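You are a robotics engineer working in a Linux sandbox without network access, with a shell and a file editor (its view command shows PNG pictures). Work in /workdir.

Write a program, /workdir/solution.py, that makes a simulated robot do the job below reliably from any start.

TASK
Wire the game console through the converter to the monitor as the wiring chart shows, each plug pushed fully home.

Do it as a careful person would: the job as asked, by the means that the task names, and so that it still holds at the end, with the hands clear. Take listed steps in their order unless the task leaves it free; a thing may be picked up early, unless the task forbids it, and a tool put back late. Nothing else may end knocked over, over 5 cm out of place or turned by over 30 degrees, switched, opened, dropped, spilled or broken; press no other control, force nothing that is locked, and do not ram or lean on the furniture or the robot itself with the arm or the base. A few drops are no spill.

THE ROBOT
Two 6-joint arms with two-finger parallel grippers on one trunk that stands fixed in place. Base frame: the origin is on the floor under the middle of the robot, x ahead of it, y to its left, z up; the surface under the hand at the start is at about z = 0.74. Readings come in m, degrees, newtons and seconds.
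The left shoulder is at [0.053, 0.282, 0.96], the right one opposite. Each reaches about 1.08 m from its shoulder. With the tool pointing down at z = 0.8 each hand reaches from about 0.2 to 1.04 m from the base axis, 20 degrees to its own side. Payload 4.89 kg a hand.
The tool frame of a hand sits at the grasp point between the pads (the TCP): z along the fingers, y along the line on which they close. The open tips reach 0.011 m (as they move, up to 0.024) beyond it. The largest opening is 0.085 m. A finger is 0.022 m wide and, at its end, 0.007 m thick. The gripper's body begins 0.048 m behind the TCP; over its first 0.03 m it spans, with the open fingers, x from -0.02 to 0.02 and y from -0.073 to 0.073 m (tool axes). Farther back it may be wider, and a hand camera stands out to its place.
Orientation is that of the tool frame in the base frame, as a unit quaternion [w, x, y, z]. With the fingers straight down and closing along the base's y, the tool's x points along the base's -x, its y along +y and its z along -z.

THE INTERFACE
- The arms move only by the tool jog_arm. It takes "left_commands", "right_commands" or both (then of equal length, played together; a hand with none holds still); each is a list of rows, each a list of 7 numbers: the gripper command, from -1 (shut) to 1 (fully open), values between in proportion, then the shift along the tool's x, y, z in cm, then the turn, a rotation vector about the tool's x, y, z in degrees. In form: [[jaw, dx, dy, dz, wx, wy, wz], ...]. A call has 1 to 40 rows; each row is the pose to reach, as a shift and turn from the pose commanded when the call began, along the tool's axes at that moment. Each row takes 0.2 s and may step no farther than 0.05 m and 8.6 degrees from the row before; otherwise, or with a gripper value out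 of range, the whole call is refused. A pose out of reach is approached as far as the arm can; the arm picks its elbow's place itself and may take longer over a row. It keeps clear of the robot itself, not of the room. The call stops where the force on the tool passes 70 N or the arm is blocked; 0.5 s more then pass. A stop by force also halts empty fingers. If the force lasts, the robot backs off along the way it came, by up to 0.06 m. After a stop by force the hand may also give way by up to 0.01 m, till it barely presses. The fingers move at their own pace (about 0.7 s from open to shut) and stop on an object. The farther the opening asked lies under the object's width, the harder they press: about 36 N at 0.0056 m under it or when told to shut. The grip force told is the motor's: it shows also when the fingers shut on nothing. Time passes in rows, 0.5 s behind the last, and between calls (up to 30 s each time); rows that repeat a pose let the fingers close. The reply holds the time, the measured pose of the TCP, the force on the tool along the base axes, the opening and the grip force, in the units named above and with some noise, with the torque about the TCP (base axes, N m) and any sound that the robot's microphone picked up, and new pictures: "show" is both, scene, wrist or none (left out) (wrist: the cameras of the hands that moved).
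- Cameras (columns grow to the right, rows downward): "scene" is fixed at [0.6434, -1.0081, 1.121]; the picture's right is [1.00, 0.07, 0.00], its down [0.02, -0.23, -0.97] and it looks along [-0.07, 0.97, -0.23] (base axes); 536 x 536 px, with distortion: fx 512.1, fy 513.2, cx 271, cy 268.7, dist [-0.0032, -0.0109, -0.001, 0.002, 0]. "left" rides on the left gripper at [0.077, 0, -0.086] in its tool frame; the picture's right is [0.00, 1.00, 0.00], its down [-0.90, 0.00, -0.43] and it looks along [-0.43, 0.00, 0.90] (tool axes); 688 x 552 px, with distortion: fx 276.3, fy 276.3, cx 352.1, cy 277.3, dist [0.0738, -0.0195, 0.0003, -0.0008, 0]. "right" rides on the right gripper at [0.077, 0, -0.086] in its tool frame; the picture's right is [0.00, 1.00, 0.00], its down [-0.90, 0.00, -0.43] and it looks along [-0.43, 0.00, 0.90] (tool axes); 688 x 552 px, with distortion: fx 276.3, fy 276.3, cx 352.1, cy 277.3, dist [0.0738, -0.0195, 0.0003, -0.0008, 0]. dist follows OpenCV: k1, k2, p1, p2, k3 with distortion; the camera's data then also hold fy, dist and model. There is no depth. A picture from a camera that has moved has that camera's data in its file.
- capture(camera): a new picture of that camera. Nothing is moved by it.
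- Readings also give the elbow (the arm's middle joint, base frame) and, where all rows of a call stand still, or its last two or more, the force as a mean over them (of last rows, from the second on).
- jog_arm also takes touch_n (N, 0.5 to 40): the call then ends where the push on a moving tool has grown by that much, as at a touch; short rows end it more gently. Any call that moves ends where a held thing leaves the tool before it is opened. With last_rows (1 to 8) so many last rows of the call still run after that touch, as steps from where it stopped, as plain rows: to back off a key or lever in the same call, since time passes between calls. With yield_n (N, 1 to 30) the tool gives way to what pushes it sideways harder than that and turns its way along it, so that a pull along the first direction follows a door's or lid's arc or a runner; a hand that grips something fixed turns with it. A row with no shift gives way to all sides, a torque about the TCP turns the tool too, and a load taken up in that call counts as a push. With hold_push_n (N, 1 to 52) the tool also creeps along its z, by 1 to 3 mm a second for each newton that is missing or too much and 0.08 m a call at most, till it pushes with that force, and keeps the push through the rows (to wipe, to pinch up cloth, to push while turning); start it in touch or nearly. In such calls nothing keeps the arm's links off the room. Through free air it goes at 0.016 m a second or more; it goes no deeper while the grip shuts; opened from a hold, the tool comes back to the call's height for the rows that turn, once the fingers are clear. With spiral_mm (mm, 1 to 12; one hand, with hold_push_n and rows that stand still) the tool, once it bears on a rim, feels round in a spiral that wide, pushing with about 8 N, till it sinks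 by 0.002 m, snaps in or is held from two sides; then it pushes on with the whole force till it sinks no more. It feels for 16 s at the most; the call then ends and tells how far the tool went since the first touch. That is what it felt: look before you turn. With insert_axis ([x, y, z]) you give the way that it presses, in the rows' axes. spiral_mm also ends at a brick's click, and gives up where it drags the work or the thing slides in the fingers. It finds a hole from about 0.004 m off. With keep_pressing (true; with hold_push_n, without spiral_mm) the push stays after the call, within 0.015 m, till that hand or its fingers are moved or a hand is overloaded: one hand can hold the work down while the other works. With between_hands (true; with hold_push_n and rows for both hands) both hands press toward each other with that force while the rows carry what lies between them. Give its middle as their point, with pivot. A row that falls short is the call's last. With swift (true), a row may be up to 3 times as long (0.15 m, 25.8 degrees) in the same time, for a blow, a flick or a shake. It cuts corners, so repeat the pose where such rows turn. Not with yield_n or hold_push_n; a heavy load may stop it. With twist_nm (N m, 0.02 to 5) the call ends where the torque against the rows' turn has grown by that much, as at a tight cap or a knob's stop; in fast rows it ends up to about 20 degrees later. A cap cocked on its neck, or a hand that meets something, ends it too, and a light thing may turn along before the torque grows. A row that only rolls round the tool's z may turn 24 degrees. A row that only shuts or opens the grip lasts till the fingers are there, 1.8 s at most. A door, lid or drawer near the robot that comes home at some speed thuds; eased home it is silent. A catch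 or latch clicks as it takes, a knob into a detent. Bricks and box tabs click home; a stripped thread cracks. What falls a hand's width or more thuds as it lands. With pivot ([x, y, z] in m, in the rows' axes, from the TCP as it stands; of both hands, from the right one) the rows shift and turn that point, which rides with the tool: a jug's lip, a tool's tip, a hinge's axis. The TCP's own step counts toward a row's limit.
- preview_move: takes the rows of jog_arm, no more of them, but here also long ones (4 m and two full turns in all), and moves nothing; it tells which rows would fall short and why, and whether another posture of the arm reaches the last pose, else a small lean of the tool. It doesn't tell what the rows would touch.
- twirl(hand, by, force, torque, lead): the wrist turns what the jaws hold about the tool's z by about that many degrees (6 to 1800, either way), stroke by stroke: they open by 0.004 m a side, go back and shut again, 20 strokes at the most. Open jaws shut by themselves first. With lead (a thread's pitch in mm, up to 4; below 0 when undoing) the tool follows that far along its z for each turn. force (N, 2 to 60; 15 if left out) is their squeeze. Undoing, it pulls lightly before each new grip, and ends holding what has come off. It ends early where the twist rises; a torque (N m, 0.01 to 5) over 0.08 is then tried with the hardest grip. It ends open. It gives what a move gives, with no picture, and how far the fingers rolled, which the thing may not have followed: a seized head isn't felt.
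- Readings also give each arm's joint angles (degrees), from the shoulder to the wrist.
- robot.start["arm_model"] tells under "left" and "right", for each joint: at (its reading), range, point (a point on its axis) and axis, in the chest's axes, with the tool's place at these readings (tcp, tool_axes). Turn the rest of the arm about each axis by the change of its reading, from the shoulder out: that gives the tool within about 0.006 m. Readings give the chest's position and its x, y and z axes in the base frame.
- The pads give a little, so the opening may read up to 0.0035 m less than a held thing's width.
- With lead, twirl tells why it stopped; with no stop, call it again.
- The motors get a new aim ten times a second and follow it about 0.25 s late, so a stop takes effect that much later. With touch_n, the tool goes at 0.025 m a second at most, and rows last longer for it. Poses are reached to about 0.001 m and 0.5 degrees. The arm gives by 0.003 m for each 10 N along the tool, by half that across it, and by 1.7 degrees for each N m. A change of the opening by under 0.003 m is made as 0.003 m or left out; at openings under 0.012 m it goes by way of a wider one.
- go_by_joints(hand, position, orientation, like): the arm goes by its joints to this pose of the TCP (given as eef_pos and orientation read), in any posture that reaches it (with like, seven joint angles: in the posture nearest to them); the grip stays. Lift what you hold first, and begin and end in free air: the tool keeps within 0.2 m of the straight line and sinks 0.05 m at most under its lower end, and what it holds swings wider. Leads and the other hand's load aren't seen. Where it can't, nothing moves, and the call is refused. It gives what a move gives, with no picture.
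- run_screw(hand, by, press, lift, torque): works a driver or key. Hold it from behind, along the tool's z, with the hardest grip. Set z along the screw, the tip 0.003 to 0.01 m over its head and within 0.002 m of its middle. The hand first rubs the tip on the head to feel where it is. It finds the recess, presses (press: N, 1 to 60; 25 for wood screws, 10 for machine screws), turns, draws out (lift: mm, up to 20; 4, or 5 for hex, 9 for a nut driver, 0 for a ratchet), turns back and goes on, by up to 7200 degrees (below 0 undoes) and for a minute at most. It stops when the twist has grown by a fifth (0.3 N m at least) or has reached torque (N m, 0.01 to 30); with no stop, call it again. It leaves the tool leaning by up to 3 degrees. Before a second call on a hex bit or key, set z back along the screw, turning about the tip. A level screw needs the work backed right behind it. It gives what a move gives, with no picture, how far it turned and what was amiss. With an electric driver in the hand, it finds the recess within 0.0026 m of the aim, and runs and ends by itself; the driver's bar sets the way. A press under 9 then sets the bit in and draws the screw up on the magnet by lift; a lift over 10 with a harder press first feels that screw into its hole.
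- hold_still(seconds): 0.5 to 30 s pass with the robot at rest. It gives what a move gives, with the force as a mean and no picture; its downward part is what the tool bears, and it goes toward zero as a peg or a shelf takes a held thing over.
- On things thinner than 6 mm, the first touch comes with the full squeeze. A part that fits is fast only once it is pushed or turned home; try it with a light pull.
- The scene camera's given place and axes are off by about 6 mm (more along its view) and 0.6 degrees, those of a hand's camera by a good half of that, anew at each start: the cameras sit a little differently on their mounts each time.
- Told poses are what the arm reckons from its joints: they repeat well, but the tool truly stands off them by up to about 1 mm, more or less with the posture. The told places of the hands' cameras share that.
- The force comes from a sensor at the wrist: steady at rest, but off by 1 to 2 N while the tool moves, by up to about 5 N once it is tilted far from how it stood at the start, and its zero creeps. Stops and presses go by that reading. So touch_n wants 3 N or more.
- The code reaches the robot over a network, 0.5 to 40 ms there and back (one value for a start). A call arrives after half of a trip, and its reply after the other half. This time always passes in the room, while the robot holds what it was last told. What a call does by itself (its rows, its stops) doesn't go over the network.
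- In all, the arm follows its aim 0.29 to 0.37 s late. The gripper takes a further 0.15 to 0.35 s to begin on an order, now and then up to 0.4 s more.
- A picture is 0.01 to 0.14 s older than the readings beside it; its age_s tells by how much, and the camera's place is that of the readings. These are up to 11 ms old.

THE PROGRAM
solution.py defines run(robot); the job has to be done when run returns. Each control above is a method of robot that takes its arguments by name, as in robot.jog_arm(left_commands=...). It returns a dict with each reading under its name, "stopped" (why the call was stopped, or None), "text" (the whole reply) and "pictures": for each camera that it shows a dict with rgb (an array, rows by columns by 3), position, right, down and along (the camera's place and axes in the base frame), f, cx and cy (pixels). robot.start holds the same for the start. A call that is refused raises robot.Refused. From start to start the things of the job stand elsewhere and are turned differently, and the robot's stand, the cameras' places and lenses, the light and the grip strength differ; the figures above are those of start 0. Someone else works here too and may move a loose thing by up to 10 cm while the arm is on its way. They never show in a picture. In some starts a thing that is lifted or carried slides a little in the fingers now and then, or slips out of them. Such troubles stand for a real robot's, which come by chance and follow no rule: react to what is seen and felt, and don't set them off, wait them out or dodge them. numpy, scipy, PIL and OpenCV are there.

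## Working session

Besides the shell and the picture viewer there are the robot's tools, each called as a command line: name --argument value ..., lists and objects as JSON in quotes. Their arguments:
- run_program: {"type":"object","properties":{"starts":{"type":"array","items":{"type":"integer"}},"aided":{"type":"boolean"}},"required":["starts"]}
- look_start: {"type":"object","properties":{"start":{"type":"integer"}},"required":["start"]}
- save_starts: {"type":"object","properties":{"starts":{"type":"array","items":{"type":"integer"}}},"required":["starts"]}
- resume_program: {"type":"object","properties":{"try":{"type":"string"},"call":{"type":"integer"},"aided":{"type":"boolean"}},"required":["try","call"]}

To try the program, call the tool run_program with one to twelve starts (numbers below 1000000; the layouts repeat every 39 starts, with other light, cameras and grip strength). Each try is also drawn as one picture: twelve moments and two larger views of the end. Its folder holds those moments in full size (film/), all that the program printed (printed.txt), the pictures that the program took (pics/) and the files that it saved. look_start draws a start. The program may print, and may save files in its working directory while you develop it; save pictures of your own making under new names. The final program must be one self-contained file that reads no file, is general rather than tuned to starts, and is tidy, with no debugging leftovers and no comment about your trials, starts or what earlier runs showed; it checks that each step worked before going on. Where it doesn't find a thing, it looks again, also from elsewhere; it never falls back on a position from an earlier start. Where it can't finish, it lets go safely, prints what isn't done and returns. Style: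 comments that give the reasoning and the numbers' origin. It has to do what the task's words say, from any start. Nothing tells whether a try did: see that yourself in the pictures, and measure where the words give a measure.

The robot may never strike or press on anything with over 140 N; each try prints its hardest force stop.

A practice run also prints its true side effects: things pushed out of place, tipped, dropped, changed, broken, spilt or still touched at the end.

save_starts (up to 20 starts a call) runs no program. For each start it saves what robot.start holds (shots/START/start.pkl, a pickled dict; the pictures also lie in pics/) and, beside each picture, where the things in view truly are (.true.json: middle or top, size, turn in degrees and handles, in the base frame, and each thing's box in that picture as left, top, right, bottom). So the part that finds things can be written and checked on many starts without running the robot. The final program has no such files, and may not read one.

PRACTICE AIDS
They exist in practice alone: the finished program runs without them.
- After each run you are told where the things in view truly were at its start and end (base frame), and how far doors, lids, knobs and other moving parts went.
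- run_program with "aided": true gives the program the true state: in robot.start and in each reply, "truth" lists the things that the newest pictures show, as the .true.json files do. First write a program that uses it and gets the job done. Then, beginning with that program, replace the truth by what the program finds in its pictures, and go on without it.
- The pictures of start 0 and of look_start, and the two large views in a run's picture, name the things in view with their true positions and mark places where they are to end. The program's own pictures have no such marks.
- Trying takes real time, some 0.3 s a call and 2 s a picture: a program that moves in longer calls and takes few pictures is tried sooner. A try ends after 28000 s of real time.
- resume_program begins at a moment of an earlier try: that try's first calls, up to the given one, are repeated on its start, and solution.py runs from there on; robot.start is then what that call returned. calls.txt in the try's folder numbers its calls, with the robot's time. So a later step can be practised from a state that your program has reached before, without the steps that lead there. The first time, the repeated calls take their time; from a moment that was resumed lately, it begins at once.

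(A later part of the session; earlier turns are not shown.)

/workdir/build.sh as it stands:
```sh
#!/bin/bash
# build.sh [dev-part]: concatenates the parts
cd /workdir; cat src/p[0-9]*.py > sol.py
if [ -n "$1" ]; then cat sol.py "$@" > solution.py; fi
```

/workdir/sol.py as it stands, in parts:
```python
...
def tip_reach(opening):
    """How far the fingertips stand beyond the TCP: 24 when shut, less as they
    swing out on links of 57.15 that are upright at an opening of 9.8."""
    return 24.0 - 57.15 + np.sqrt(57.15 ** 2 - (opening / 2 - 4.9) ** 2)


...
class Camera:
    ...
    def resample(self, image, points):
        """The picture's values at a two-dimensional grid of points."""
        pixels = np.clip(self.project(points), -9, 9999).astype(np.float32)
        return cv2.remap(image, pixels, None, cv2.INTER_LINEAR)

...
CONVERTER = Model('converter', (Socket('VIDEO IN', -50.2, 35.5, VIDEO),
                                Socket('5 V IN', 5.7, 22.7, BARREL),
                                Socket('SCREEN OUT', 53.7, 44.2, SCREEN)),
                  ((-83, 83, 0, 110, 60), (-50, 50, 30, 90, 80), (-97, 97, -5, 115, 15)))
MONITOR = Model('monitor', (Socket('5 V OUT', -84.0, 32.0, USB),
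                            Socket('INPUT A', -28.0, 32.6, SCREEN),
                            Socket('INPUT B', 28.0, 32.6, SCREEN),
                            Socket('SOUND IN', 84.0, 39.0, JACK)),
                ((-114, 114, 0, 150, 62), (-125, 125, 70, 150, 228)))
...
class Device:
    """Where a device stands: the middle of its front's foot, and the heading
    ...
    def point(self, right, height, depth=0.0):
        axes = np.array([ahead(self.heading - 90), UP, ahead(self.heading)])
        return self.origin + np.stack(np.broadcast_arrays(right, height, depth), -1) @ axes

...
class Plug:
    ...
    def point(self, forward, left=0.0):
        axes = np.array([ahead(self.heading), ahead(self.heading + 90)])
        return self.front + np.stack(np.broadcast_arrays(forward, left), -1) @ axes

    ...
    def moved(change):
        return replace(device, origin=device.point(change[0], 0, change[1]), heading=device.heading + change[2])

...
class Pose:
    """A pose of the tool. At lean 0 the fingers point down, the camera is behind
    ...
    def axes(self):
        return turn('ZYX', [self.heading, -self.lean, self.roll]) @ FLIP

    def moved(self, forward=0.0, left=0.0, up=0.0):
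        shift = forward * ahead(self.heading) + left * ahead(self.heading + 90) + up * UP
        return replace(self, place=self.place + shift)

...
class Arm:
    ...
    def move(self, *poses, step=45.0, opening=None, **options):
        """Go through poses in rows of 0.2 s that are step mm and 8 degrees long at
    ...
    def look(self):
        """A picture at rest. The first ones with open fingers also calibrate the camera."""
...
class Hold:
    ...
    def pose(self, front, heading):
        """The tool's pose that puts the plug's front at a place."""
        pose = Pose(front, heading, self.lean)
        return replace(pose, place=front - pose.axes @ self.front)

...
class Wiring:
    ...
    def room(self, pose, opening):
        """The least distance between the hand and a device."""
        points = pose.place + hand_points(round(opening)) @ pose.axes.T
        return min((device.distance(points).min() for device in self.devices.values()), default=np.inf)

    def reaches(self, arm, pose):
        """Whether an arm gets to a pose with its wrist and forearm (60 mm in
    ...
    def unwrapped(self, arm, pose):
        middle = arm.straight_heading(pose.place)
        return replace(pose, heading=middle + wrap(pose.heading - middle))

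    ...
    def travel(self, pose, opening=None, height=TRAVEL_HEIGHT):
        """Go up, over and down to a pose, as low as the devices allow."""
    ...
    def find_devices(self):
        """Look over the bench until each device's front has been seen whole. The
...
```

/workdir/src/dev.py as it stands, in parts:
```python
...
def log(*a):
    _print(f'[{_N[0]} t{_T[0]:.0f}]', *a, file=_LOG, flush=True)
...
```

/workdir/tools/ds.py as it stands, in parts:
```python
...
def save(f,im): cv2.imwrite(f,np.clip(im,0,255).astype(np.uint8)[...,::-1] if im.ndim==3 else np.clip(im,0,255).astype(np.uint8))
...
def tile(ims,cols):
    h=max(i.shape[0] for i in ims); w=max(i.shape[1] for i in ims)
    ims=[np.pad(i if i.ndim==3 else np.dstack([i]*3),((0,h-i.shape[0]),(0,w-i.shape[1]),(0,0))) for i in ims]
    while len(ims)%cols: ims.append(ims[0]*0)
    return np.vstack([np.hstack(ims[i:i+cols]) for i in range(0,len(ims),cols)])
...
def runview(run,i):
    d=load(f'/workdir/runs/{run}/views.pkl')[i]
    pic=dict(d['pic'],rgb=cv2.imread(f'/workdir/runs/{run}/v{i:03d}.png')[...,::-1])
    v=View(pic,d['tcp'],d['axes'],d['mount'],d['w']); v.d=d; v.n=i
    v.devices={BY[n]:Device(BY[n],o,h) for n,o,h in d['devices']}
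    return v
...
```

View /workdir/view/a.png

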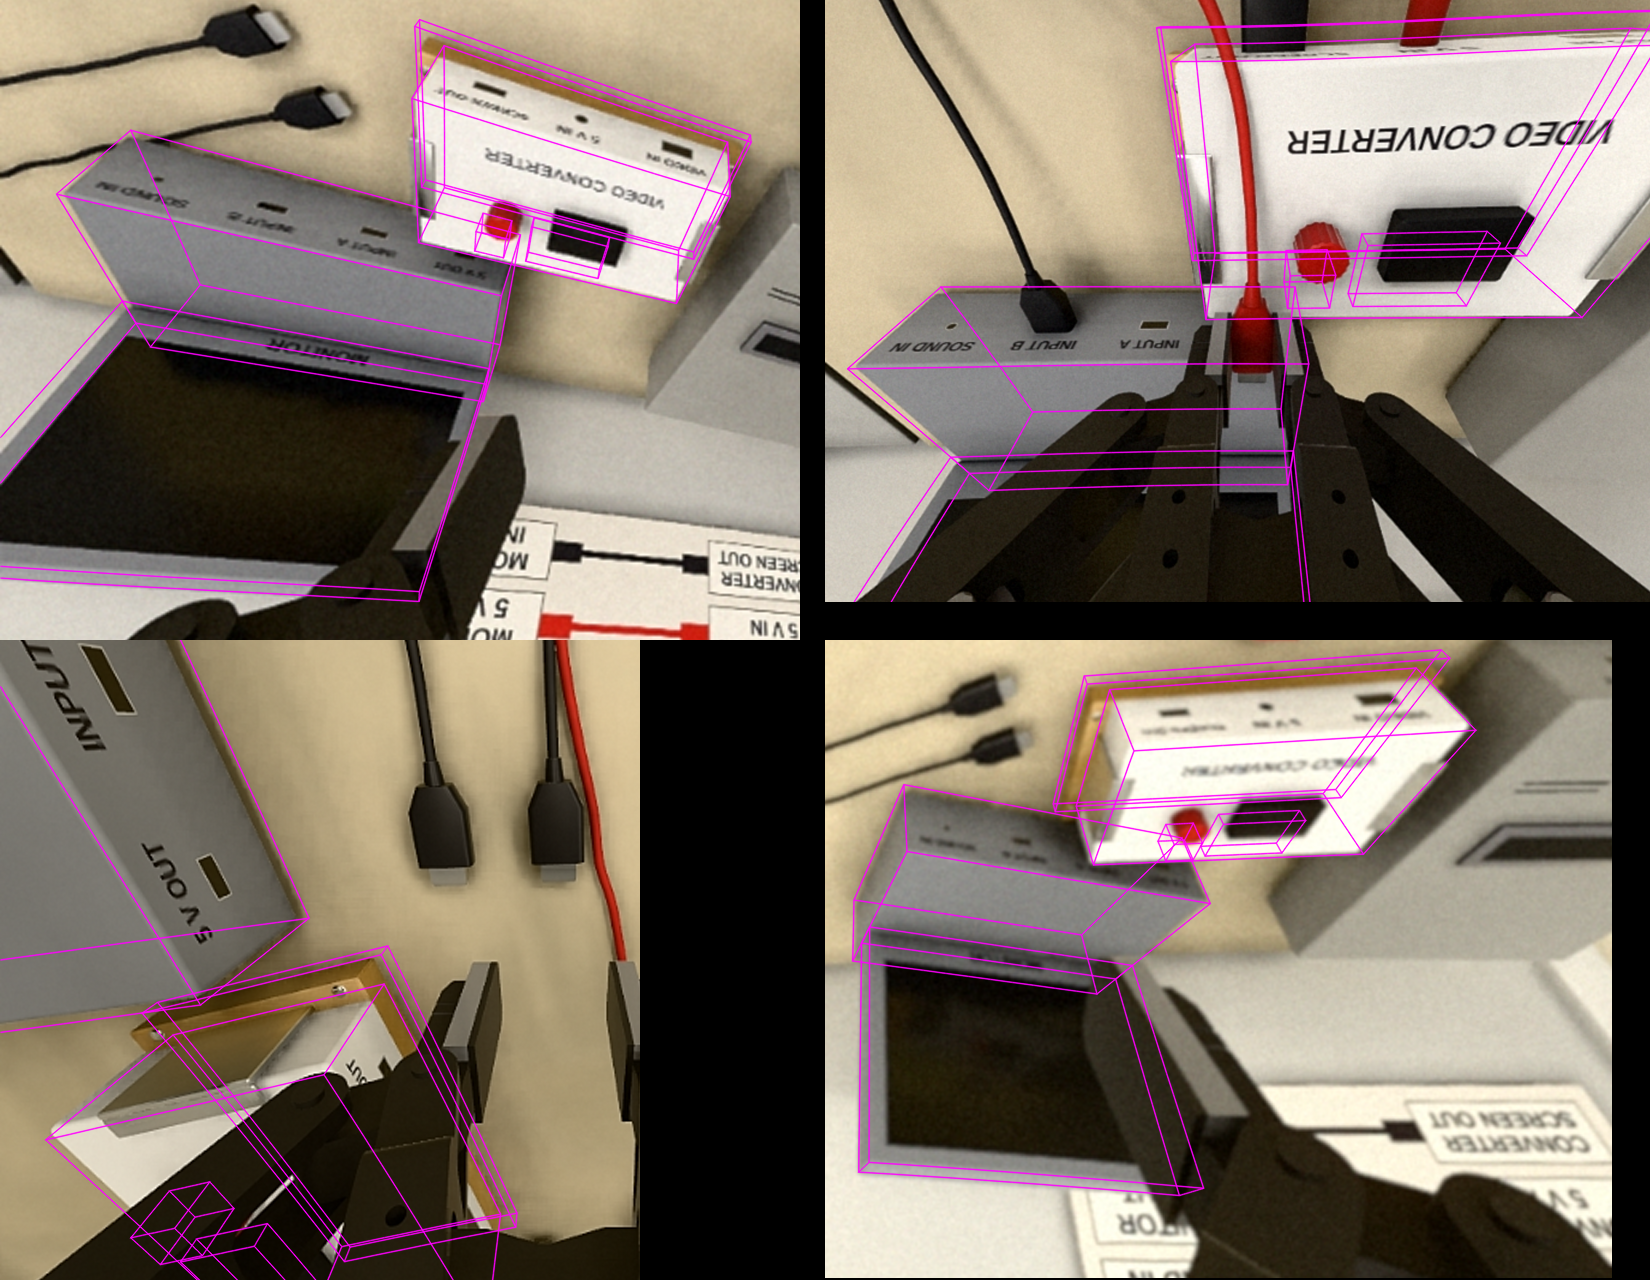

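```bash
cd /workdir; cat > tools/t14.py <<'E'
from ds import *
ims=[]
for run,i,o,h in (('008_start14',0,(711,24.3),0),('008_start14',5,(711,24.3),0),('008_start30',0,(509.8,-376.3),0),('008_start0',1,(696.5,23.4),45)):
    v=runview(run,i); dev=Device(CONVERTER,np.array([*o,740.]),h)
    r,d=np.meshgrid(np.arange(-400,450,1.2),np.arange(400,-100,-1.2))
    im=v.resample(v.rgb,dev.point(r,0,d)).clip(0,255).astype(np.uint8)
    for dd in (250,300,350): im[int((400-dd)/1.2),::4]=(255,0,255)
    ims.append(im)
save('view/a.png',tile(ims,2))
E
python tools/t14.py
cat > src/x1.py <<'E'

def _work(self):
    self.find_devices()
    m=self.devices[MONITOR]; arm=self.arm
    def at(gap,up=0):
        p=Pose(np.zeros(3),m.heading-90,20)
        corner=p.axes@np.array([-11,0,tip_reach(50)])
        return self.unwrapped(arm,replace(p,place=m.point(-114-gap,25+up,72)-corner))
    log('room',self.room(at(12),50),self.room(at(12,60),50),self.reaches(arm,at(12)))
    self.travel(at(25,70),50,200); arm.look()
    arm.move(at(12,0),step=10,touch_n=8)
    for k in range(1,10):
        ok=arm.move(at(-10*k+5),step=2.5)
        if not ok: break
    arm.move(arm.pose.moved(-20),arm.pose.moved(-25,0,80))
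    del self.devices[MONITOR]
    self.find_devices()
Wiring.work=_work
E
./build.sh src/dev.py src/x1.py
```

```text
(no output)
```

View /workdir/view/a.png

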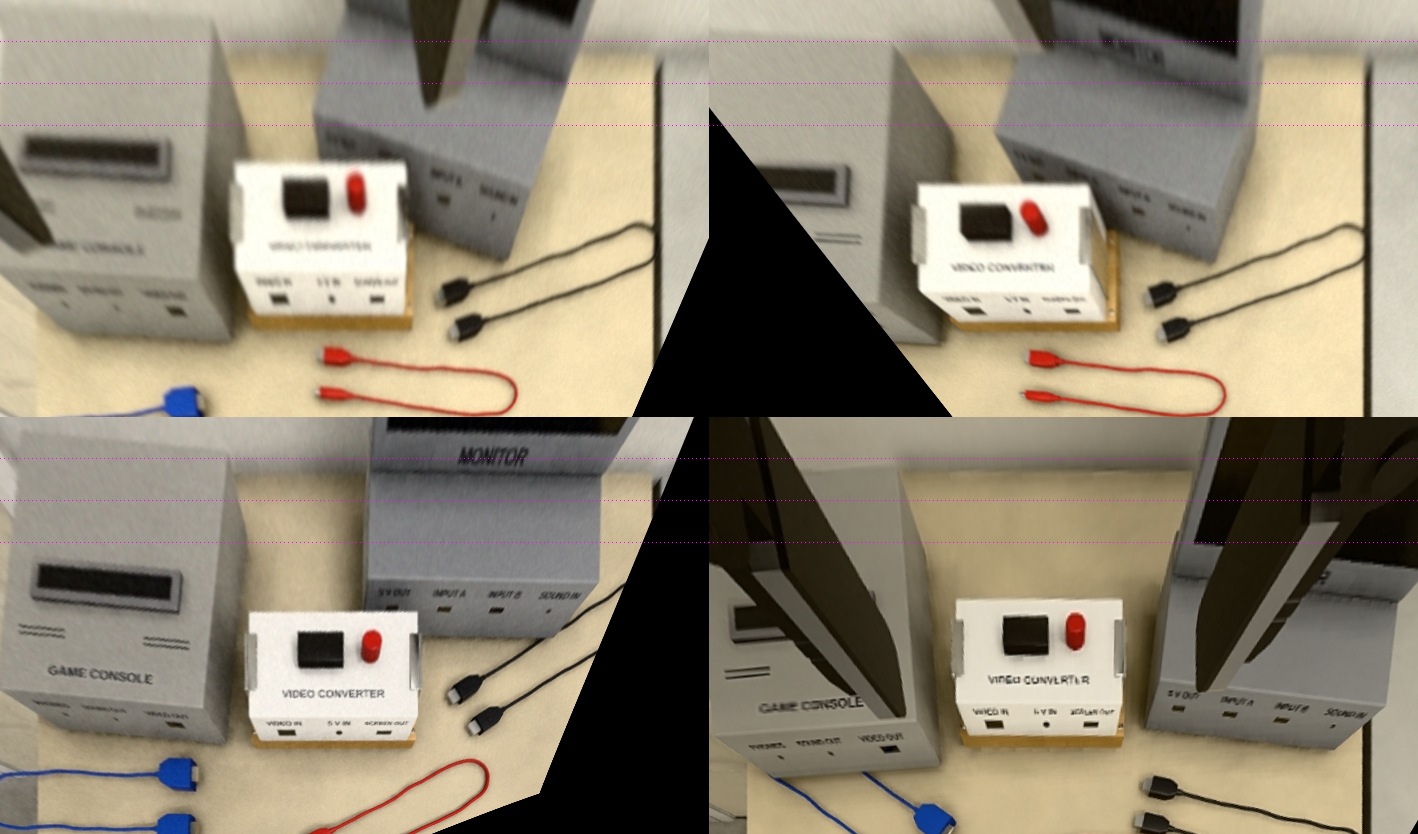

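run_program --starts '[30]'

```text
start 30: the program ran to its end; ended at 50 s after 19 calls; force stops 0; side effects: none; picture: runs/010_start30/film.png
truly, at the start (base frame, m): video lead middle [0.45, -0.056, 0.742]; video lead plug middle [0.414, -0.191, 0.747], turned 178.0 degrees; video lead plug middle [0.478, -0.193, 0.747], turned 178.0 degrees; sound lead middle [0.226, -0.311, 0.737]; sound lead plug middle [0.263, -0.529, 0.746], turned -162.0 degrees; sound lead plug middle [0.307, -0.52, 0.746], turned -160.0 degrees; power lead middle [0.442, -0.477, 0.742]; power lead plug middle [0.365, -0.376, 0.746], turned 27.0 degrees; power lead plug middle [0.404, -0.356, 0.745], turned 27.0 degrees; screen lead middle [0.638, -0.663, 0.742]; screen lead plug middle [0.543, -0.557, 0.745], turned 33.0 degrees; screen lead plug middle [0.58, -0.533, 0.745], turned 33.0 degrees; game console middle [0.649, -0.163, 0.774], turned -96.0 degrees; light switch rocker middle [0.834, -0.25, 1.193], turned to 7.0 degrees (shut -7.0, open 7.0); door lever middle [0.872, 0.162, 1.021], turned to -0.0 degrees (shut 0.0, open 40.0); rig monitor middle [0.717, -0.524, 0.852], turned -91.0 degrees
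truly, at the end (base frame, m): video lead middle [0.45, -0.056, 0.742]; video lead plug middle [0.414, -0.191, 0.747], turned 178.0 degrees; video lead plug middle [0.478, -0.193, 0.747], turned 178.0 degrees; sound lead middle [0.226, -0.311, 0.737]; sound lead plug middle [0.263, -0.529, 0.746], turned -162.0 degrees; sound lead plug middle [0.307, -0.52, 0.746], turned -160.0 degrees; power lead middle [0.442, -0.477, 0.742]; power lead plug middle [0.365, -0.376, 0.746], turned 27.0 degrees; power lead plug middle [0.404, -0.356, 0.745], turned 27.0 degrees; screen lead middle [0.615, -0.687, 0.742]; screen lead plug middle [0.544, -0.558, 0.745], turned 29.0 degrees; screen lead plug middle [0.59, -0.555, 0.745], turned 21.0 degrees
truly, parts that move: light switch rocker turns from -7 (shut) to 7 (open) degrees: 7 at the start, 7 to 7 on the way, 7 at the end; door lever turns from 0 (shut) to 40 (open) degrees: -0 at the start, -0 to -0 on the way, -0 at the end
t 50.3 seated 0
```

```bash
cd /workdir; grep -v "fit_device" runs/010_start30/log.txt | cut -c1-150; python -c "
from tools.ds import *
ims=[cv2.imread(f'runs/010_start30/v0{i:02d}.png')[...,::-1] for i in (1,2)]
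save('view/a.png',tile(ims,2))
"
```

```text
[1 t4]   jog l 15  P[380.3, 428.5, 1140.3] h1.4 l-0.1 F [0.6, -0.3, 0.1] w 85.2  
[2 t6]   jog r 9  P[428.3, -337.5, 1009.9] h20.0 l25.1 F [-0.2, 0.1, 1.0] w 85.2  
[3 t7]   jog r 2 {'show': 'wrist'} P[428.3, -337.5, 1009.8] h20.0 l25.1 F [0.1, 0.2, 0.8] w 85.2  
[3 t7] VIEW 0 look_from
[3 t7] search_devices  -> <console [523.7, -150.9] h-5.6 s0.94 v1.00> <converter [509.6, -376.1] h0.1 s0.96 v1.00> <monitor [641.2, -522.3] h-1.3 s0.9
[3 t7] room 0.0 0.0 True
[4 t16]   jog r 19  P[716.6, -367.3, 850.0] h-91.2 l19.8 F [0.1, 0.5, 0.2] w 50.0  
[5 t18]   jog r 2 {'show': 'wrist'} P[716.6, -367.3, 850.1] h-91.2 l19.8 F [-0.1, 0.8, 0.2] w 50.0  
[5 t18] VIEW 1 _work
[6 t21]   jog r 9 {'touch_n': 8.0} P[716.3, -380.3, 780.9] h-91.3 l20.3 F [0.4, 0.1, -0.1] w 50.0  
[7 t24]   jog r 8  P[716.2, -393.1, 780.2] h-91.2 l19.2 F [-15.0, 2.4, -0.5] w 50.4  
[8 t26]   jog r 7  P[715.7, -404.7, 781.7] h-90.6 l19.5 F [-21.0, -0.9, 1.4] w 51.2  
[9 t28]   jog r 7  P[716.1, -418.3, 780.9] h-91.1 l20.3 F [-20.2, 0.4, 2.5] w 50.8  
[10 t30]   jog r 5  P[715.9, -426.3, 780.8] h-91.2 l20.4 F [-19.5, 2.4, 2.5] w 51.2  
[11 t32]   jog r 6  P[715.2, -438.3, 780.5] h-91.2 l19.6 F [-20.7, 2.7, 2.6] w 51.6  
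[12 t34]   jog r 5  P[713.9, -447.1, 779.9] h-91.1 l20.0 F [-21.1, 2.1, 2.9] w 52.0  
[13 t36]   jog r 6  P[713.0, -459.3, 779.7] h-91.5 l20.4 F [-17.0, 0.7, 1.6] w 52.4  
[14 t39]   jog r 5  P[713.7, -468.4, 778.3] h-91.7 l19.6 F [-13.9, -1.3, 0.3] w 60.4  
[15 t42]   jog r 5  P[713.7, -478.5, 779.6] h-91.5 l20.1 F [-13.4, -0.4, -0.1] w 61.2  
[16 t43]   jog r 4  P[715.3, -457.6, 861.5] h-92.0 l20.8 F [0.5, 0.3, -1.2] w 49.6  
[17 t45]   jog r 5  P[715.8, -457.3, 1010.0] h-92.0 l20.8 F [-0.0, 0.3, -0.8] w 49.6  
[18 t49]   jog r 16  P[300.2, -597.9, 1012.0] h0.2 l24.6 F [1.3, 1.1, 0.5] w 85.2  
[19 t50]   jog r 2 {'show': 'wrist'} P[300.2, -597.8, 1012.2] h0.2 l24.6 F [1.2, 1.1, 0.6] w 85.2  
[19 t50] VIEW 2 look_from
[19 t50] search_devices  -> <monitor [635.0, -609.5] h1.0 s0.97 v1.00>
```

View /workdir/runs/010_start30/film.png

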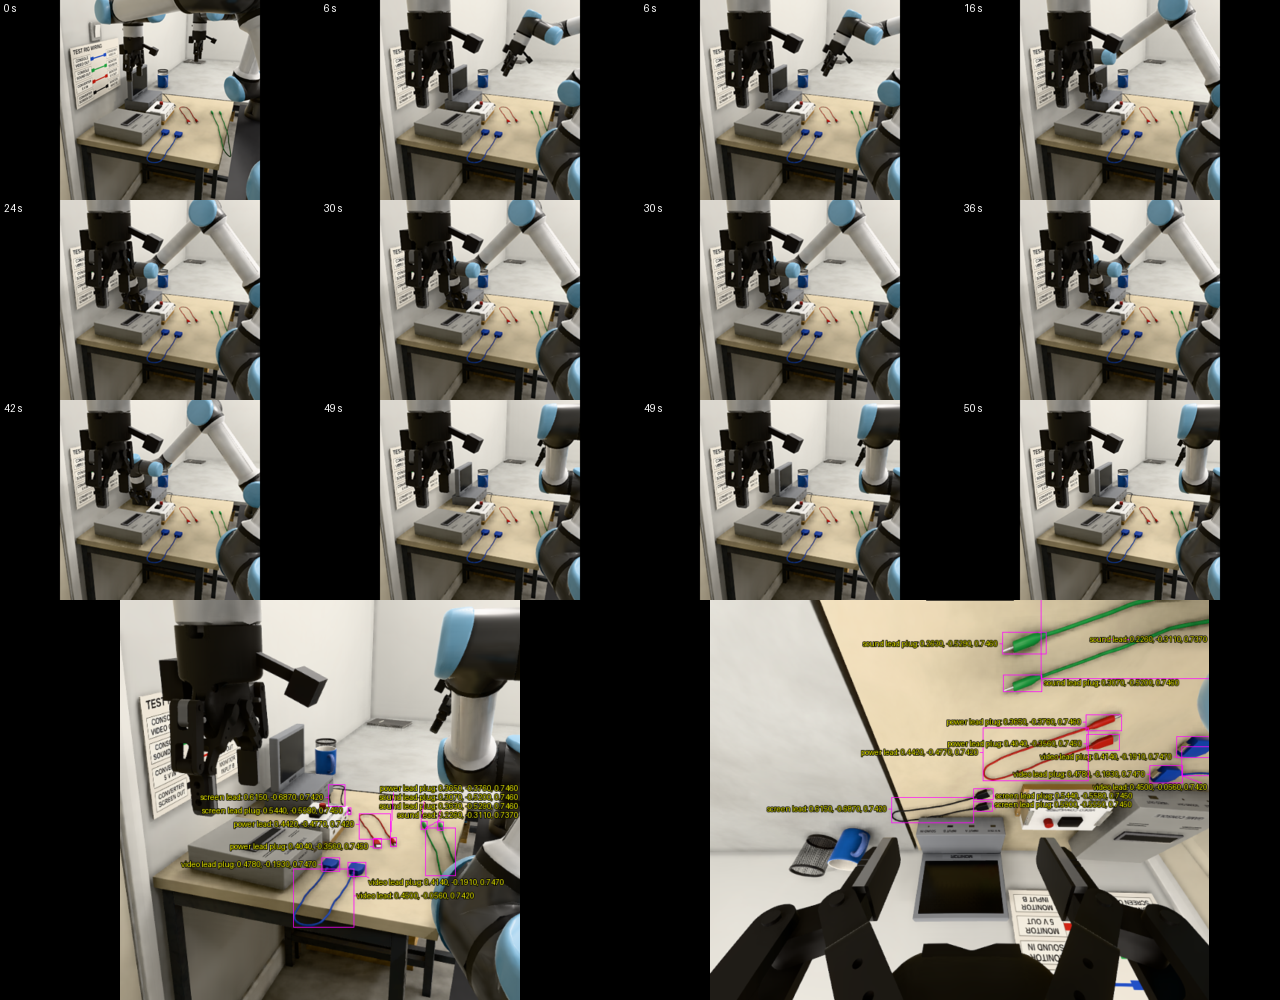

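```bash
cd /workdir; sed -n 28,35p runs/008_start30/calls.txt | cut -c1-400; grep -v "fit_device  -> <[a-z]* .*s0.[0-6]" runs/008_start3/log.txt | cut -c1-170 | sed 's/  */ /g' | grep -A7 "VIEW.*insert"
```

```text
28 68.1 s jog_arm
29 69.2 s jog_arm
30 70.3 s jog_arm
31 74.4 s jog_arm
32 75.4 s jog_arm
33 77.2 s jog_arm
34 78.6 s jog_arm
35 79.7 s jog_arm
[12 t34] VIEW 3 insert
[12 t34] held_offset ( view3 H(screen l0 [-14.9, 0.0, 19.8])) -> (0.57 -0.73)
[12 t34] fit_device -> <converter [695.7, 93.1] h43.8 s0.74 v0.85>
[13 t36] jog r 4 P[711.0, 33.9, 793.6] h43.6 l0.4 F [0.4, -0.3, 0.2] w 20.9 
[14 t37] jog r 2 P[711.4, 32.8, 795.0] h44.0 l0.0 F [0.2, -0.5, -0.5] w 20.9 
[15 t38] jog r 2 P[711.1, 33.7, 793.5] h43.5 l-0.0 F [-0.3, -0.0, -0.3] w 20.9 
[16 t42] jog r 17 {'touch_n': 22.0} P[725.0, 47.2, 793.8] h44.2 l-0.7 F [-12.9, 0.2, 1.4] w 20.9 {'heard': 'snap'}
[16 t42] push ( H(screen l0 [-14.9, 0.0, 19.8]) P[722.2, 44.1, 794.1] h43.8 l0.0) -> True
--
[41 t91] VIEW 9 insert
[41 t91] held_offset ( view9 H(round power l0 [-14.6, -0.0, 20.5])) -> (0.51 -1.14)
[41 t91] fit_device -> <converter [696.1, 94.2] h45.1 s0.94 v0.75>
[42 t93] jog r 4 P[678.0, 68.4, 794.7] h44.9 l0.0 F [-0.1, -0.9, -0.8] w 11.9 
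[43 t94] jog r 2 P[679.4, 68.7, 794.5] h45.2 l-0.2 F [0.1, 0.2, -0.8] w 11.9 
[44 t95] jog r 2 P[678.2, 68.5, 794.5] h45.2 l-0.3 F [0.2, 0.1, -0.7] w 11.9 
[45 t100] jog r 18 {'touch_n': 22.0} P[691.6, 81.2, 794.2] h45.0 l-0.7 F [-18.8, -1.3, 1.6] w 11.9 {'heard': 'snap'}
[45 t100] push ( H(round power l0 [-14.6, -0.0, 20.5]) P[689.8, 79.9, 794.8] h45.1 l0.0) -> True
--
[59 t128] VIEW 12 insert
[59 t128] held_offset ( view12 H(flat power l0 [-15.6, 0.0, 20.2])) -> (0.55 -0.30)
[59 t128] fit_device -> <monitor [883.5, -36.1] h42.7 s0.97 v0.77>
[60 t130] jog r 4 P[804.3, 4.9, 794.3] h42.8 l0.2 F [0.1, 0.4, 0.4] w 17.3 
[61 t131] jog r 2 P[804.4, 4.8, 794.3] h42.8 l0.3 F [0.4, 0.3, 0.4] w 17.3 
[62 t132] jog r 2 P[802.8, 3.7, 794.5] h42.5 l-0.3 F [-0.2, 0.4, 0.2] w 17.3 
[63 t136] jog r 18 {'touch_n': 22.0} P[817.0, 16.4, 794.2] h42.7 l-1.0 F [-1.5, -0.8, -0.6] w 16.9 stopped in row 18 (right hand): the force on the tool changed by as m
[63 t136] push ( H(flat power l0 [-15.6, 0.0, 20.2]) P[815.1, 15.1, 794.5] h42.7 l0.0) -> True
--
[75 t161] VIEW 14 insert
[75 t161] held_offset ( view14 H(video l0 [-15.5, 0.0, 16.4])) -> (0.65 -0.29)
[75 t161] fit_device -> <converter [695.8, 94.9] h44.9 s0.94 v0.39>
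[76 t163] jog r 4 P[639.6, 109.7, 790.4] h44.9 l0.3 F [-0.4, -0.5, -0.5] w 33.8 
[77 t167] jog r 16 {'touch_n': 22.0} P[651.0, 120.3, 790.5] h45.2 l-0.7 F [-3.0, -0.1, 0.3] w 33.8 stopped in row 16 (right hand): the force on the tool changed by as m
[77 t167] push ( H(video l0 [-15.5, 0.0, 16.4]) P[649.3, 119.5, 790.7] h44.9 l0.0) -> True
[77 t167] insert ( H(video l0 [-15.5, 0.0, 16.4]) converter VIDEO IN) -> True
[78 t168] jog r 1 P[651.0, 120.3, 790.5] h45.2 l-0.7 F [-0.6, -0.4, -0.1] w 43.9 
--
[90 t192] VIEW 17 insert
[90 t192] held_offset ( view17 H(video l0 [-16.0, 0.0, 16.6])) -> (0.66 -0.91)
[90 t192] fit_device -> <console [543.1, 236.4] h48.8 s0.96 v0.45>
[91 t194] jog r 4 P[565.2, 177.6, 790.8] h49.0 l-0.1 F [-0.3, 0.5, -0.9] w 33.8 
[92 t195] jog r 2 P[566.1, 177.6, 790.6] h48.5 l0.3 F [0.4, 0.0, -1.1] w 33.8 
[93 t199] jog r 16 {'touch_n': 22.0} P[576.0, 189.7, 790.8] h49.0 l-0.8 F [-19.2, -0.3, 4.1] w 33.8 {'heard': 'snap'}
[93 t199] push ( H(video l0 [-16.0, 0.0, 16.6]) P[574.7, 187.5, 790.9] h48.8 l0.0) -> True
[93 t199] insert ( H(video l0 [-16.0, 0.0, 16.6]) console VIDEO OUT) -> True
```

```bash
cd /workdir; wc runs/00[56]_start0/printed.txt; cut -c1-130 runs/006_start0/printed.txt | head -120
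```

```text
   65  1227  7785 runs/005_start0/printed.txt
  127  1416 10887 runs/006_start0/printed.txt
  192  2643 18672 total
left go [0.3886 0.4108 1.0897] err [ 0.  -0.7  0. ] [0.   0.11 0.  ] None t 2.3
[ 0.e+00 -8.e-04 -1.e-04]
[ 0.e+00 -8.e-04 -1.e-04]
[ 0.e+00 -8.e-04 -1.e-04]
[ 0.e+00 -8.e-04 -1.e-04]
===== screen1
right go [ 0.7636 -0.1145  0.7655] err [-0.2 -0.1 -0.1] [ 0.04 -0.16  0.15] None t 14.1
shut t 15.3 p [ 0.7634 -0.1146  0.7654] F(tool) [ 0.5 -0.3 -0.4] w 0.0207 35.4 None []
    screen lead plug [0.748, -0.161, 0.745] 19.0 90 [('foot_top_z', [0.74, 0.751])]
    screen lead plug [0.839, -0.191, 0.804] -52.0 90 [('foot_top_z', [0.798, 0.81])]
    rig monitor [0.926, -0.088, 0.852] -52.0 0 [('foot_top_z', [0.74, 0.965])]
    game console [0.602, 0.251, 0.774] -41.0 0 [('foot_top_z', [0.74, 0.809])]
right go [ 0.8566 -0.1769  0.794 ] err [ 0.1 -0.4  0.1] [ 0.25 -0.03 -0.22] None t 20.8
y -4:-26.8(-3.8,0.6) -3:-26.6(-2.6,0.5) -2:-26.5(-2.0,0.4) -1:-26.5(-0.4,1.9) 0:-25.1(0.2,1.1) 1:-25.3(1.1,0.7) 2:-25.8(1.6,0.7) 3
z -4:-26.8(-4.4,0.9) -3:-26.4(-3.5,1.2) -2:-26.2(-1.8,-0.2) -1:-26.4(-0.4,0.4) 0:-24.7(-0.3,1.6) 1:-25.9(0.1,0.1) 2:-25.8(0.9,0.3)
-28.8:-0 -26.9:1 -26.0:4 -24.7:5 -24.2:7 -23.7:9 -22.5:9 -21.7:13 -18.9:8 -17.7:11snap -17.6:15 -17.4:19
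    screen lead plug [0.748, -0.162, 0.745] 18.0 90 [('foot_top_z', [0.74, 0.751])]
    screen lead plug [0.873, -0.165, 0.775] -51.0 88 [('foot_top_z', [0.768, 0.781])]
    rig monitor [0.926, -0.088, 0.852] -52.0 0 [('foot_top_z', [0.74, 0.965])]
    game console [0.602, 0.251, 0.774] -41.0 0 [('foot_top_z', [0.74, 0.809])]
    screen lead plug [0.748, -0.162, 0.745] 18.0 90 [('foot_top_z', [0.74, 0.751])]
    screen lead plug [0.873, -0.165, 0.775] -51.0 88 [('foot_top_z', [0.768, 0.781])]
    rig monitor [0.926, -0.088, 0.852] -52.0 0 [('foot_top_z', [0.74, 0.965])]
    game console [0.602, 0.251, 0.774] -41.0 0 [('foot_top_z', [0.74, 0.809])]
===== screen2
right go [ 0.7489 -0.1649  0.7655] err [-0.2 -0.   1.1] [0.13 0.19 0.02] None t 113.9
shut t 115.4 p [ 0.7485 -0.1649  0.7676] F(tool) [-0.2  2.  -4.9] w 0.0213 36.1 None []
    screen lead plug [0.694, -0.054, 0.802] -44.0 90 [('foot_top_z', [0.796, 0.808])]
    screen lead plug [0.873, -0.165, 0.775] -51.0 88 [('foot_top_z', [0.768, 0.781])]
    rig monitor [0.926, -0.088, 0.852] -52.0 0 [('foot_top_z', [0.74, 0.965])]
    game console [0.602, 0.251, 0.774] -41.0 0 [('foot_top_z', [0.74, 0.809])]
right go [ 0.7106 -0.0382  0.794 ] err [-0.3  0.3  0.3] [ 0.26 -0.02 -0.13] None t 120.3
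-28.7:0 -27.3:-0 -25.6:1 -25.3:4 -24.1:6 -23.6:9 -22.2:11 -21.6:13 -20.9:17 -17.4:9snap -17.1:13 -16.9:17
    screen lead plug [0.725, -0.025, 0.773] -45.0 92 [('foot_top_z', [0.767, 0.78])]
    screen lead plug [0.873, -0.165, 0.775] -52.0 88 [('foot_top_z', [0.768, 0.781])]
    rig monitor [0.926, -0.088, 0.852] -52.0 0 [('foot_top_z', [0.74, 0.965])]
    game console [0.602, 0.251, 0.774] -41.0 0 [('foot_top_z', [0.74, 0.809])]
    power lead plug [0.584, -0.095, 0.746] 66.0 90 [('foot_top_z', [0.74, 0.752])]
    power lead plug [0.607, -0.058, 0.745] 70.0 90 [('foot_top_z', [0.74, 0.75])]
    rig monitor [0.926, -0.088, 0.852] -52.0 0 [('foot_top_z', [0.74, 0.965])]
    game console [0.602, 0.251, 0.774] -41.0 0 [('foot_top_z', [0.74, 0.809])]
===== power1
right go [ 0.6098 -0.059   0.7655] err [ 0.1  0.3 -0.4] [-0.23  0.04  0.15] None t 142.7
shut t 143.9 p [ 0.6099 -0.0587  0.7651] F(tool) [ 0.6  0.5 -0.5] w 0.0168 35.7 None []
    power lead plug [0.587, -0.099, 0.746] 49.0 90 [('foot_top_z', [0.74, 0.752])]
    power lead plug [0.769, -0.103, 0.805] -51.0 90 [('foot_top_z', [0.8, 0.81])]
    rig monitor [0.926, -0.088, 0.852] -52.0 0 [('foot_top_z', [0.74, 0.965])]
    game console [0.602, 0.251, 0.774] -41.0 0 [('foot_top_z', [0.74, 0.809])]
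right go [ 0.7872 -0.0891  0.7945] err [-0.3 -0.4  0.1] [-0.07 -0.15 -0.22] None t 150.5
y -4:-26.6(-4.3,0.3) -3:-26.8(-3.1,0.6) -2:-26.9(-2.3,0.3) -1:-26.8(-1.2,0.7) 0:-25.5(0.3,1.0) 1:-25.4(1.0,0.9) 2:-25.9(1.8,0.4) 3
z -4:-26.7(-4.3,-0.2) -3:-26.7(-3.2,0.5) -2:-25.8(-1.5,0.4) -1:-25.0(-1.1,0.6) 0:-25.2(-0.8,0.7) 1:-25.8(-0.2,-0.3) 2:-25.8(0.8,0.
-28.0:-1 -26.8:0 -25.9:0 -25.0:5 -24.8:9 -24.7:11 -24.5:19 -20.6:12 -20.3:15 -19.7:17 -19.4:20 -15.4:12snap -15.2:17 -15.1:20
    power lead plug [0.587, -0.098, 0.746] 50.0 90 [('foot_top_z', [0.74, 0.752])]
    power lead plug [0.804, -0.076, 0.775] -52.0 87 [('foot_top_z', [0.769, 0.781])]
    rig monitor [0.926, -0.087, 0.852] -52.0 0 [('foot_top_z', [0.74, 0.965])]
    game console [0.602, 0.251, 0.774] -41.0 0 [('foot_top_z', [0.74, 0.809])]
    power lead plug [0.587, -0.098, 0.746] 50.0 90 [('foot_top_z', [0.74, 0.752])]
    power lead plug [0.804, -0.076, 0.775] -52.0 87 [('foot_top_z', [0.769, 0.781])]
    rig monitor [0.926, -0.087, 0.852] -52.0 0 [('foot_top_z', [0.74, 0.965])]
    game console [0.602, 0.251, 0.774] -41.0 0 [('foot_top_z', [0.74, 0.809])]
===== power2
right go [ 0.5893 -0.0999  0.7655] err [ 0.2 -0.3 -0.3] [ 0.    0.   -0.01] None t 246.6
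shut t 247.8 p [ 0.5895 -0.1002  0.7652] F(tool) [ 0.5 -0.8 -1. ] w 0.0117 35.6 None []
    power lead plug [0.661, -0.02, 0.805] -44.0 90 [('foot_top_z', [0.798, 0.811])]
    power lead plug [0.804, -0.076, 0.775] -52.0 87 [('foot_top_z', [0.769, 0.781])]
    game console [0.602, 0.251, 0.774] -41.0 0 [('foot_top_z', [0.74, 0.809])]
    rig monitor [0.926, -0.087, 0.852] -52.0 0 [('foot_top_z', [0.74, 0.965])]
right go [ 0.6767 -0.0042  0.7935] err [ 0.  -0.1  0.1] [ 0.04 -0.11 -0.13] None t 253.5
y -4:-26.4(-3.5,0.4) -3:-26.5(-2.1,0.7) -2:-25.9(0.4,0.8) -1:-26.6(0.5,-0.0) 0:-26.2(0.6,-0.8) 1:-26.3(0.6,0.6) 2:-25.9(0.8,0.1) 3
z -4:-26.5(-3.3,0.4) -3:-25.7(-2.1,0.1) -2:-26.3(-0.9,0.4) -1:-24.7(-0.9,0.6) 0:-25.4(-1.0,0.6) 1:-25.8(-0.3,0.0) 2:-25.8(0.4,-0.1
-28.4:-0 -26.9:-0 -25.9:2 -24.7:3 -24.1:4 -23.5:8 -22.1:10 -21.2:12 -20.6:14 -17.1:8snap -16.8:10 -16.7:13
    power lead plug [0.691, 0.009, 0.775] -45.0 87 [('foot_top_z', [0.767, 0.783])]
    power lead plug [0.804, -0.076, 0.774] -52.0 89 [('foot_top_z', [0.769, 0.78])]
    rig monitor [0.926, -0.087, 0.852] -52.0 0 [('foot_top_z', [0.74, 0.965])]
    game console [0.602, 0.251, 0.774] -41.0 0 [('foot_top_z', [0.74, 0.809])]
    sound lead plug [0.614, -0.259, 0.746] -162.0 90 [('foot_top_z', [0.74, 0.752])]
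    sound lead plug [0.655, -0.246, 0.746] -161.0 90 [('foot_top_z', [0.739, 0.752])]
    rig monitor [0.926, -0.087, 0.852] -52.0 0 [('foot_top_z', [0.74, 0.965])]
    game console [0.602, 0.251, 0.774] -41.0 0 [('foot_top_z', [0.74, 0.809])]
===== sound1
right go [ 0.654  -0.2432  0.7655] err [ 0.5 -0.3  1.5] [0.16 0.03 0.04] None t 347.9
shut t 349.1 p [ 0.6533 -0.2438  0.7674] F(tool) [-0.2 -1.1 -5.2] w 0.012 35.5 None []
    sound lead plug [0.599, -0.268, 0.746] -78.0 91 [('foot_top_z', [0.739, 0.753])]
    sound lead plug [0.476, 0.117, 0.803] -43.0 92 [('foot_top_z', [0.794, 0.811])]
    game console [0.602, 0.251, 0.774] -41.0 0 [('foot_top_z', [0.74, 0.809])]
right go [0.4919 0.1361 0.7935] err [ 0.3 -0.3  0.4] [-0.16 -0.2   0.07] None t 355.6
y -4:-26.8(-4.1,0.6) -3:-26.8(-3.2,0.9) -2:-26.5(-1.6,0.2) -1:-25.2(-0.3,-0.2) 0:-24.7(0.3,-0.7) 1:-25.4(0.9,-0.5) 2:-26.0(1.7,0.0
z -4:-26.9(-4.6,1.0) -3:-26.8(-3.1,0.4) -2:-26.8(-2.4,0.6) -1:-26.3(-0.6,-0.1) 0:-25.2(0.0,-0.3) 1:-23.3(0.3,0.9) 2:-26.2(2.2,0.3)
-28.2:0 -26.9:0 -25.6:0 -24.5:2 -23.5:4 -22.6:5 -21.9:7 -19.4:6 -18.8:8 -18.4:11 -17.7:13 -16.7:18 -16.2:21 -14.3:17 -12.4:16snap 
    sound lead plug [0.598, -0.272, 0.746] -85.0 91 [('foot_top_z', [0.739, 0.753])]
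    sound lead plug [0.507, 0.153, 0.774] -41.0 91 [('foot_top_z', [0.765, 0.782])]
    game console [0.602, 0.251, 0.774] -41.0 0 [('foot_top_z', [0.74, 0.809])]
    sound lead plug [0.598, -0.272, 0.746] -85.0 91 [('foot_top_z', [0.739, 0.753])]
    sound lead plug [0.507, 0.153, 0.774] -41.0 91 [('foot_top_z', [0.765, 0.782])]
    game console [0.602, 0.251, 0.774] -41.0 0 [('foot_top_z', [0.74, 0.809])]
===== sound2
right go [ 0.595  -0.2723  0.7655] err [-0.4 -0.1  0.5] [-0.12  0.11 -0.16] None t 454.6
shut t 456.1 p [ 0.5946 -0.2724  0.766 ] F(tool) [-0.9  0.2 -0.6] w 0.0117 35.8 None []
    sound lead plug [0.873, -0.234, 0.803] -40.0 92 [('foot_top_z', [0.795, 0.811])]
    sound lead plug [0.507, 0.153, 0.774] -41.0 91 [('foot_top_z', [0.765, 0.782])]
    rig monitor [0.926, -0.087, 0.852] -52.0 0 [('foot_top_z', [0.74, 0.965])]
    game console [0.602, 0.251, 0.774] -41.0 0 [('foot_top_z', [0.74, 0.809])]
right go [ 0.8893 -0.2213  0.7935] err [ 0.2 -0.  -0.5] [ 0.29 -0.14 -0.  ] None t 460.7
-28.2:-0 -26.7:1 -26.3:2 -24.7:4 -23.9:4 -22.0:3 -21.2:5 -20.5:8 -19.7:11 -18.8:15 -18.3:16 -14.7:9snap -14.2:12 -14.1:16
    sound lead plug [0.909, -0.206, 0.774] -45.0 91 [('foot_top_z', [0.766, 0.781])]
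    sound lead plug [0.507, 0.153, 0.774] -41.0 91 [('foot_top_z', [0.766, 0.782])]
    rig monitor [0.926, -0.087, 0.852] -52.0 0 [('foot_top_z', [0.74, 0.965])]
    game console [0.602, 0.251, 0.774] -41.0 0 [('foot_top_z', [0.74, 0.809])]
    video lead plug [0.479, 0.04, 0.747] -171.0 90 [('foot_top_z', [0.74, 0.755])]
    video lead plug [0.542, 0.05, 0.747] -171.0 90 [('foot_top_z', [0.74, 0.755])]
    rig monitor [0.926, -0.087, 0.852] -52.0 0 [('foot_top_z', [0.74, 0.965])]
    game console [0.602, 0.251, 0.774] -41.0 0 [('foot_top_z', [0.74, 0.809])]
===== video1
right go [0.5425 0.047  0.7655] err [ 0.1 -0.1  0. ] [-0.07 -0.09 -0.08] None t 484.7
shut t 487.8 p [0.5421 0.0472 0.7673] F(tool) [-0.9 -0.8 -5.9] w 0.0348 35.2 None []
    video lead plug [0.467, 0.061, 0.747] -157.0 90 [('foot_top_z', [0.74, 0.755])]
    video lead plug [0.613, 0.015, 0.802] -45.0 90 [('foot_top_z', [0.794, 0.81])]
    game console [0.602, 0.251, 0.774] -41.0 0 [('foot_top_z', [0.74, 0.809])]
    rig monitor [0.926, -0.087, 0.852] -52.0 0 [('foot_top_z', [0.74, 0.965])]
right go [0.6368 0.0356 0.792 ] err [-0.2 -0.4  0.2] [ 0.04 -0.11  0.08] None t 494.3
```

```bash
cd /workdir; cat > tools/t14.py <<'E'
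from ds import *
ims=[]
for run,i,o,h in (('008_start14',1,(711,24.3),0),('008_start30',11,(509.8,-376.3),0),('008_start0',1,(696.5,23.4),45),('008_start3',1,(696,95),45)):
    v=runview(run,i); dev=Device(CONVERTER,np.array([*o,740.]),h)
    r,d=np.meshgrid(np.arange(-450,500,1.6),np.arange(50,-520,-1.6))
    im=v.resample(v.rgb,dev.point(r,0,d)).clip(0,255).astype(np.uint8)
    for dd in (-300,-350,-400): im[int((50-dd)/1.6),::4]=(255,0,255)
    for rr in (-350,400): im[::4,int((rr+450)/1.6)]=(255,0,255)
    ims.append(im)
save('view/a.png',tile(ims,2))
E
python tools/t14.py
```

```text
(no output)
```

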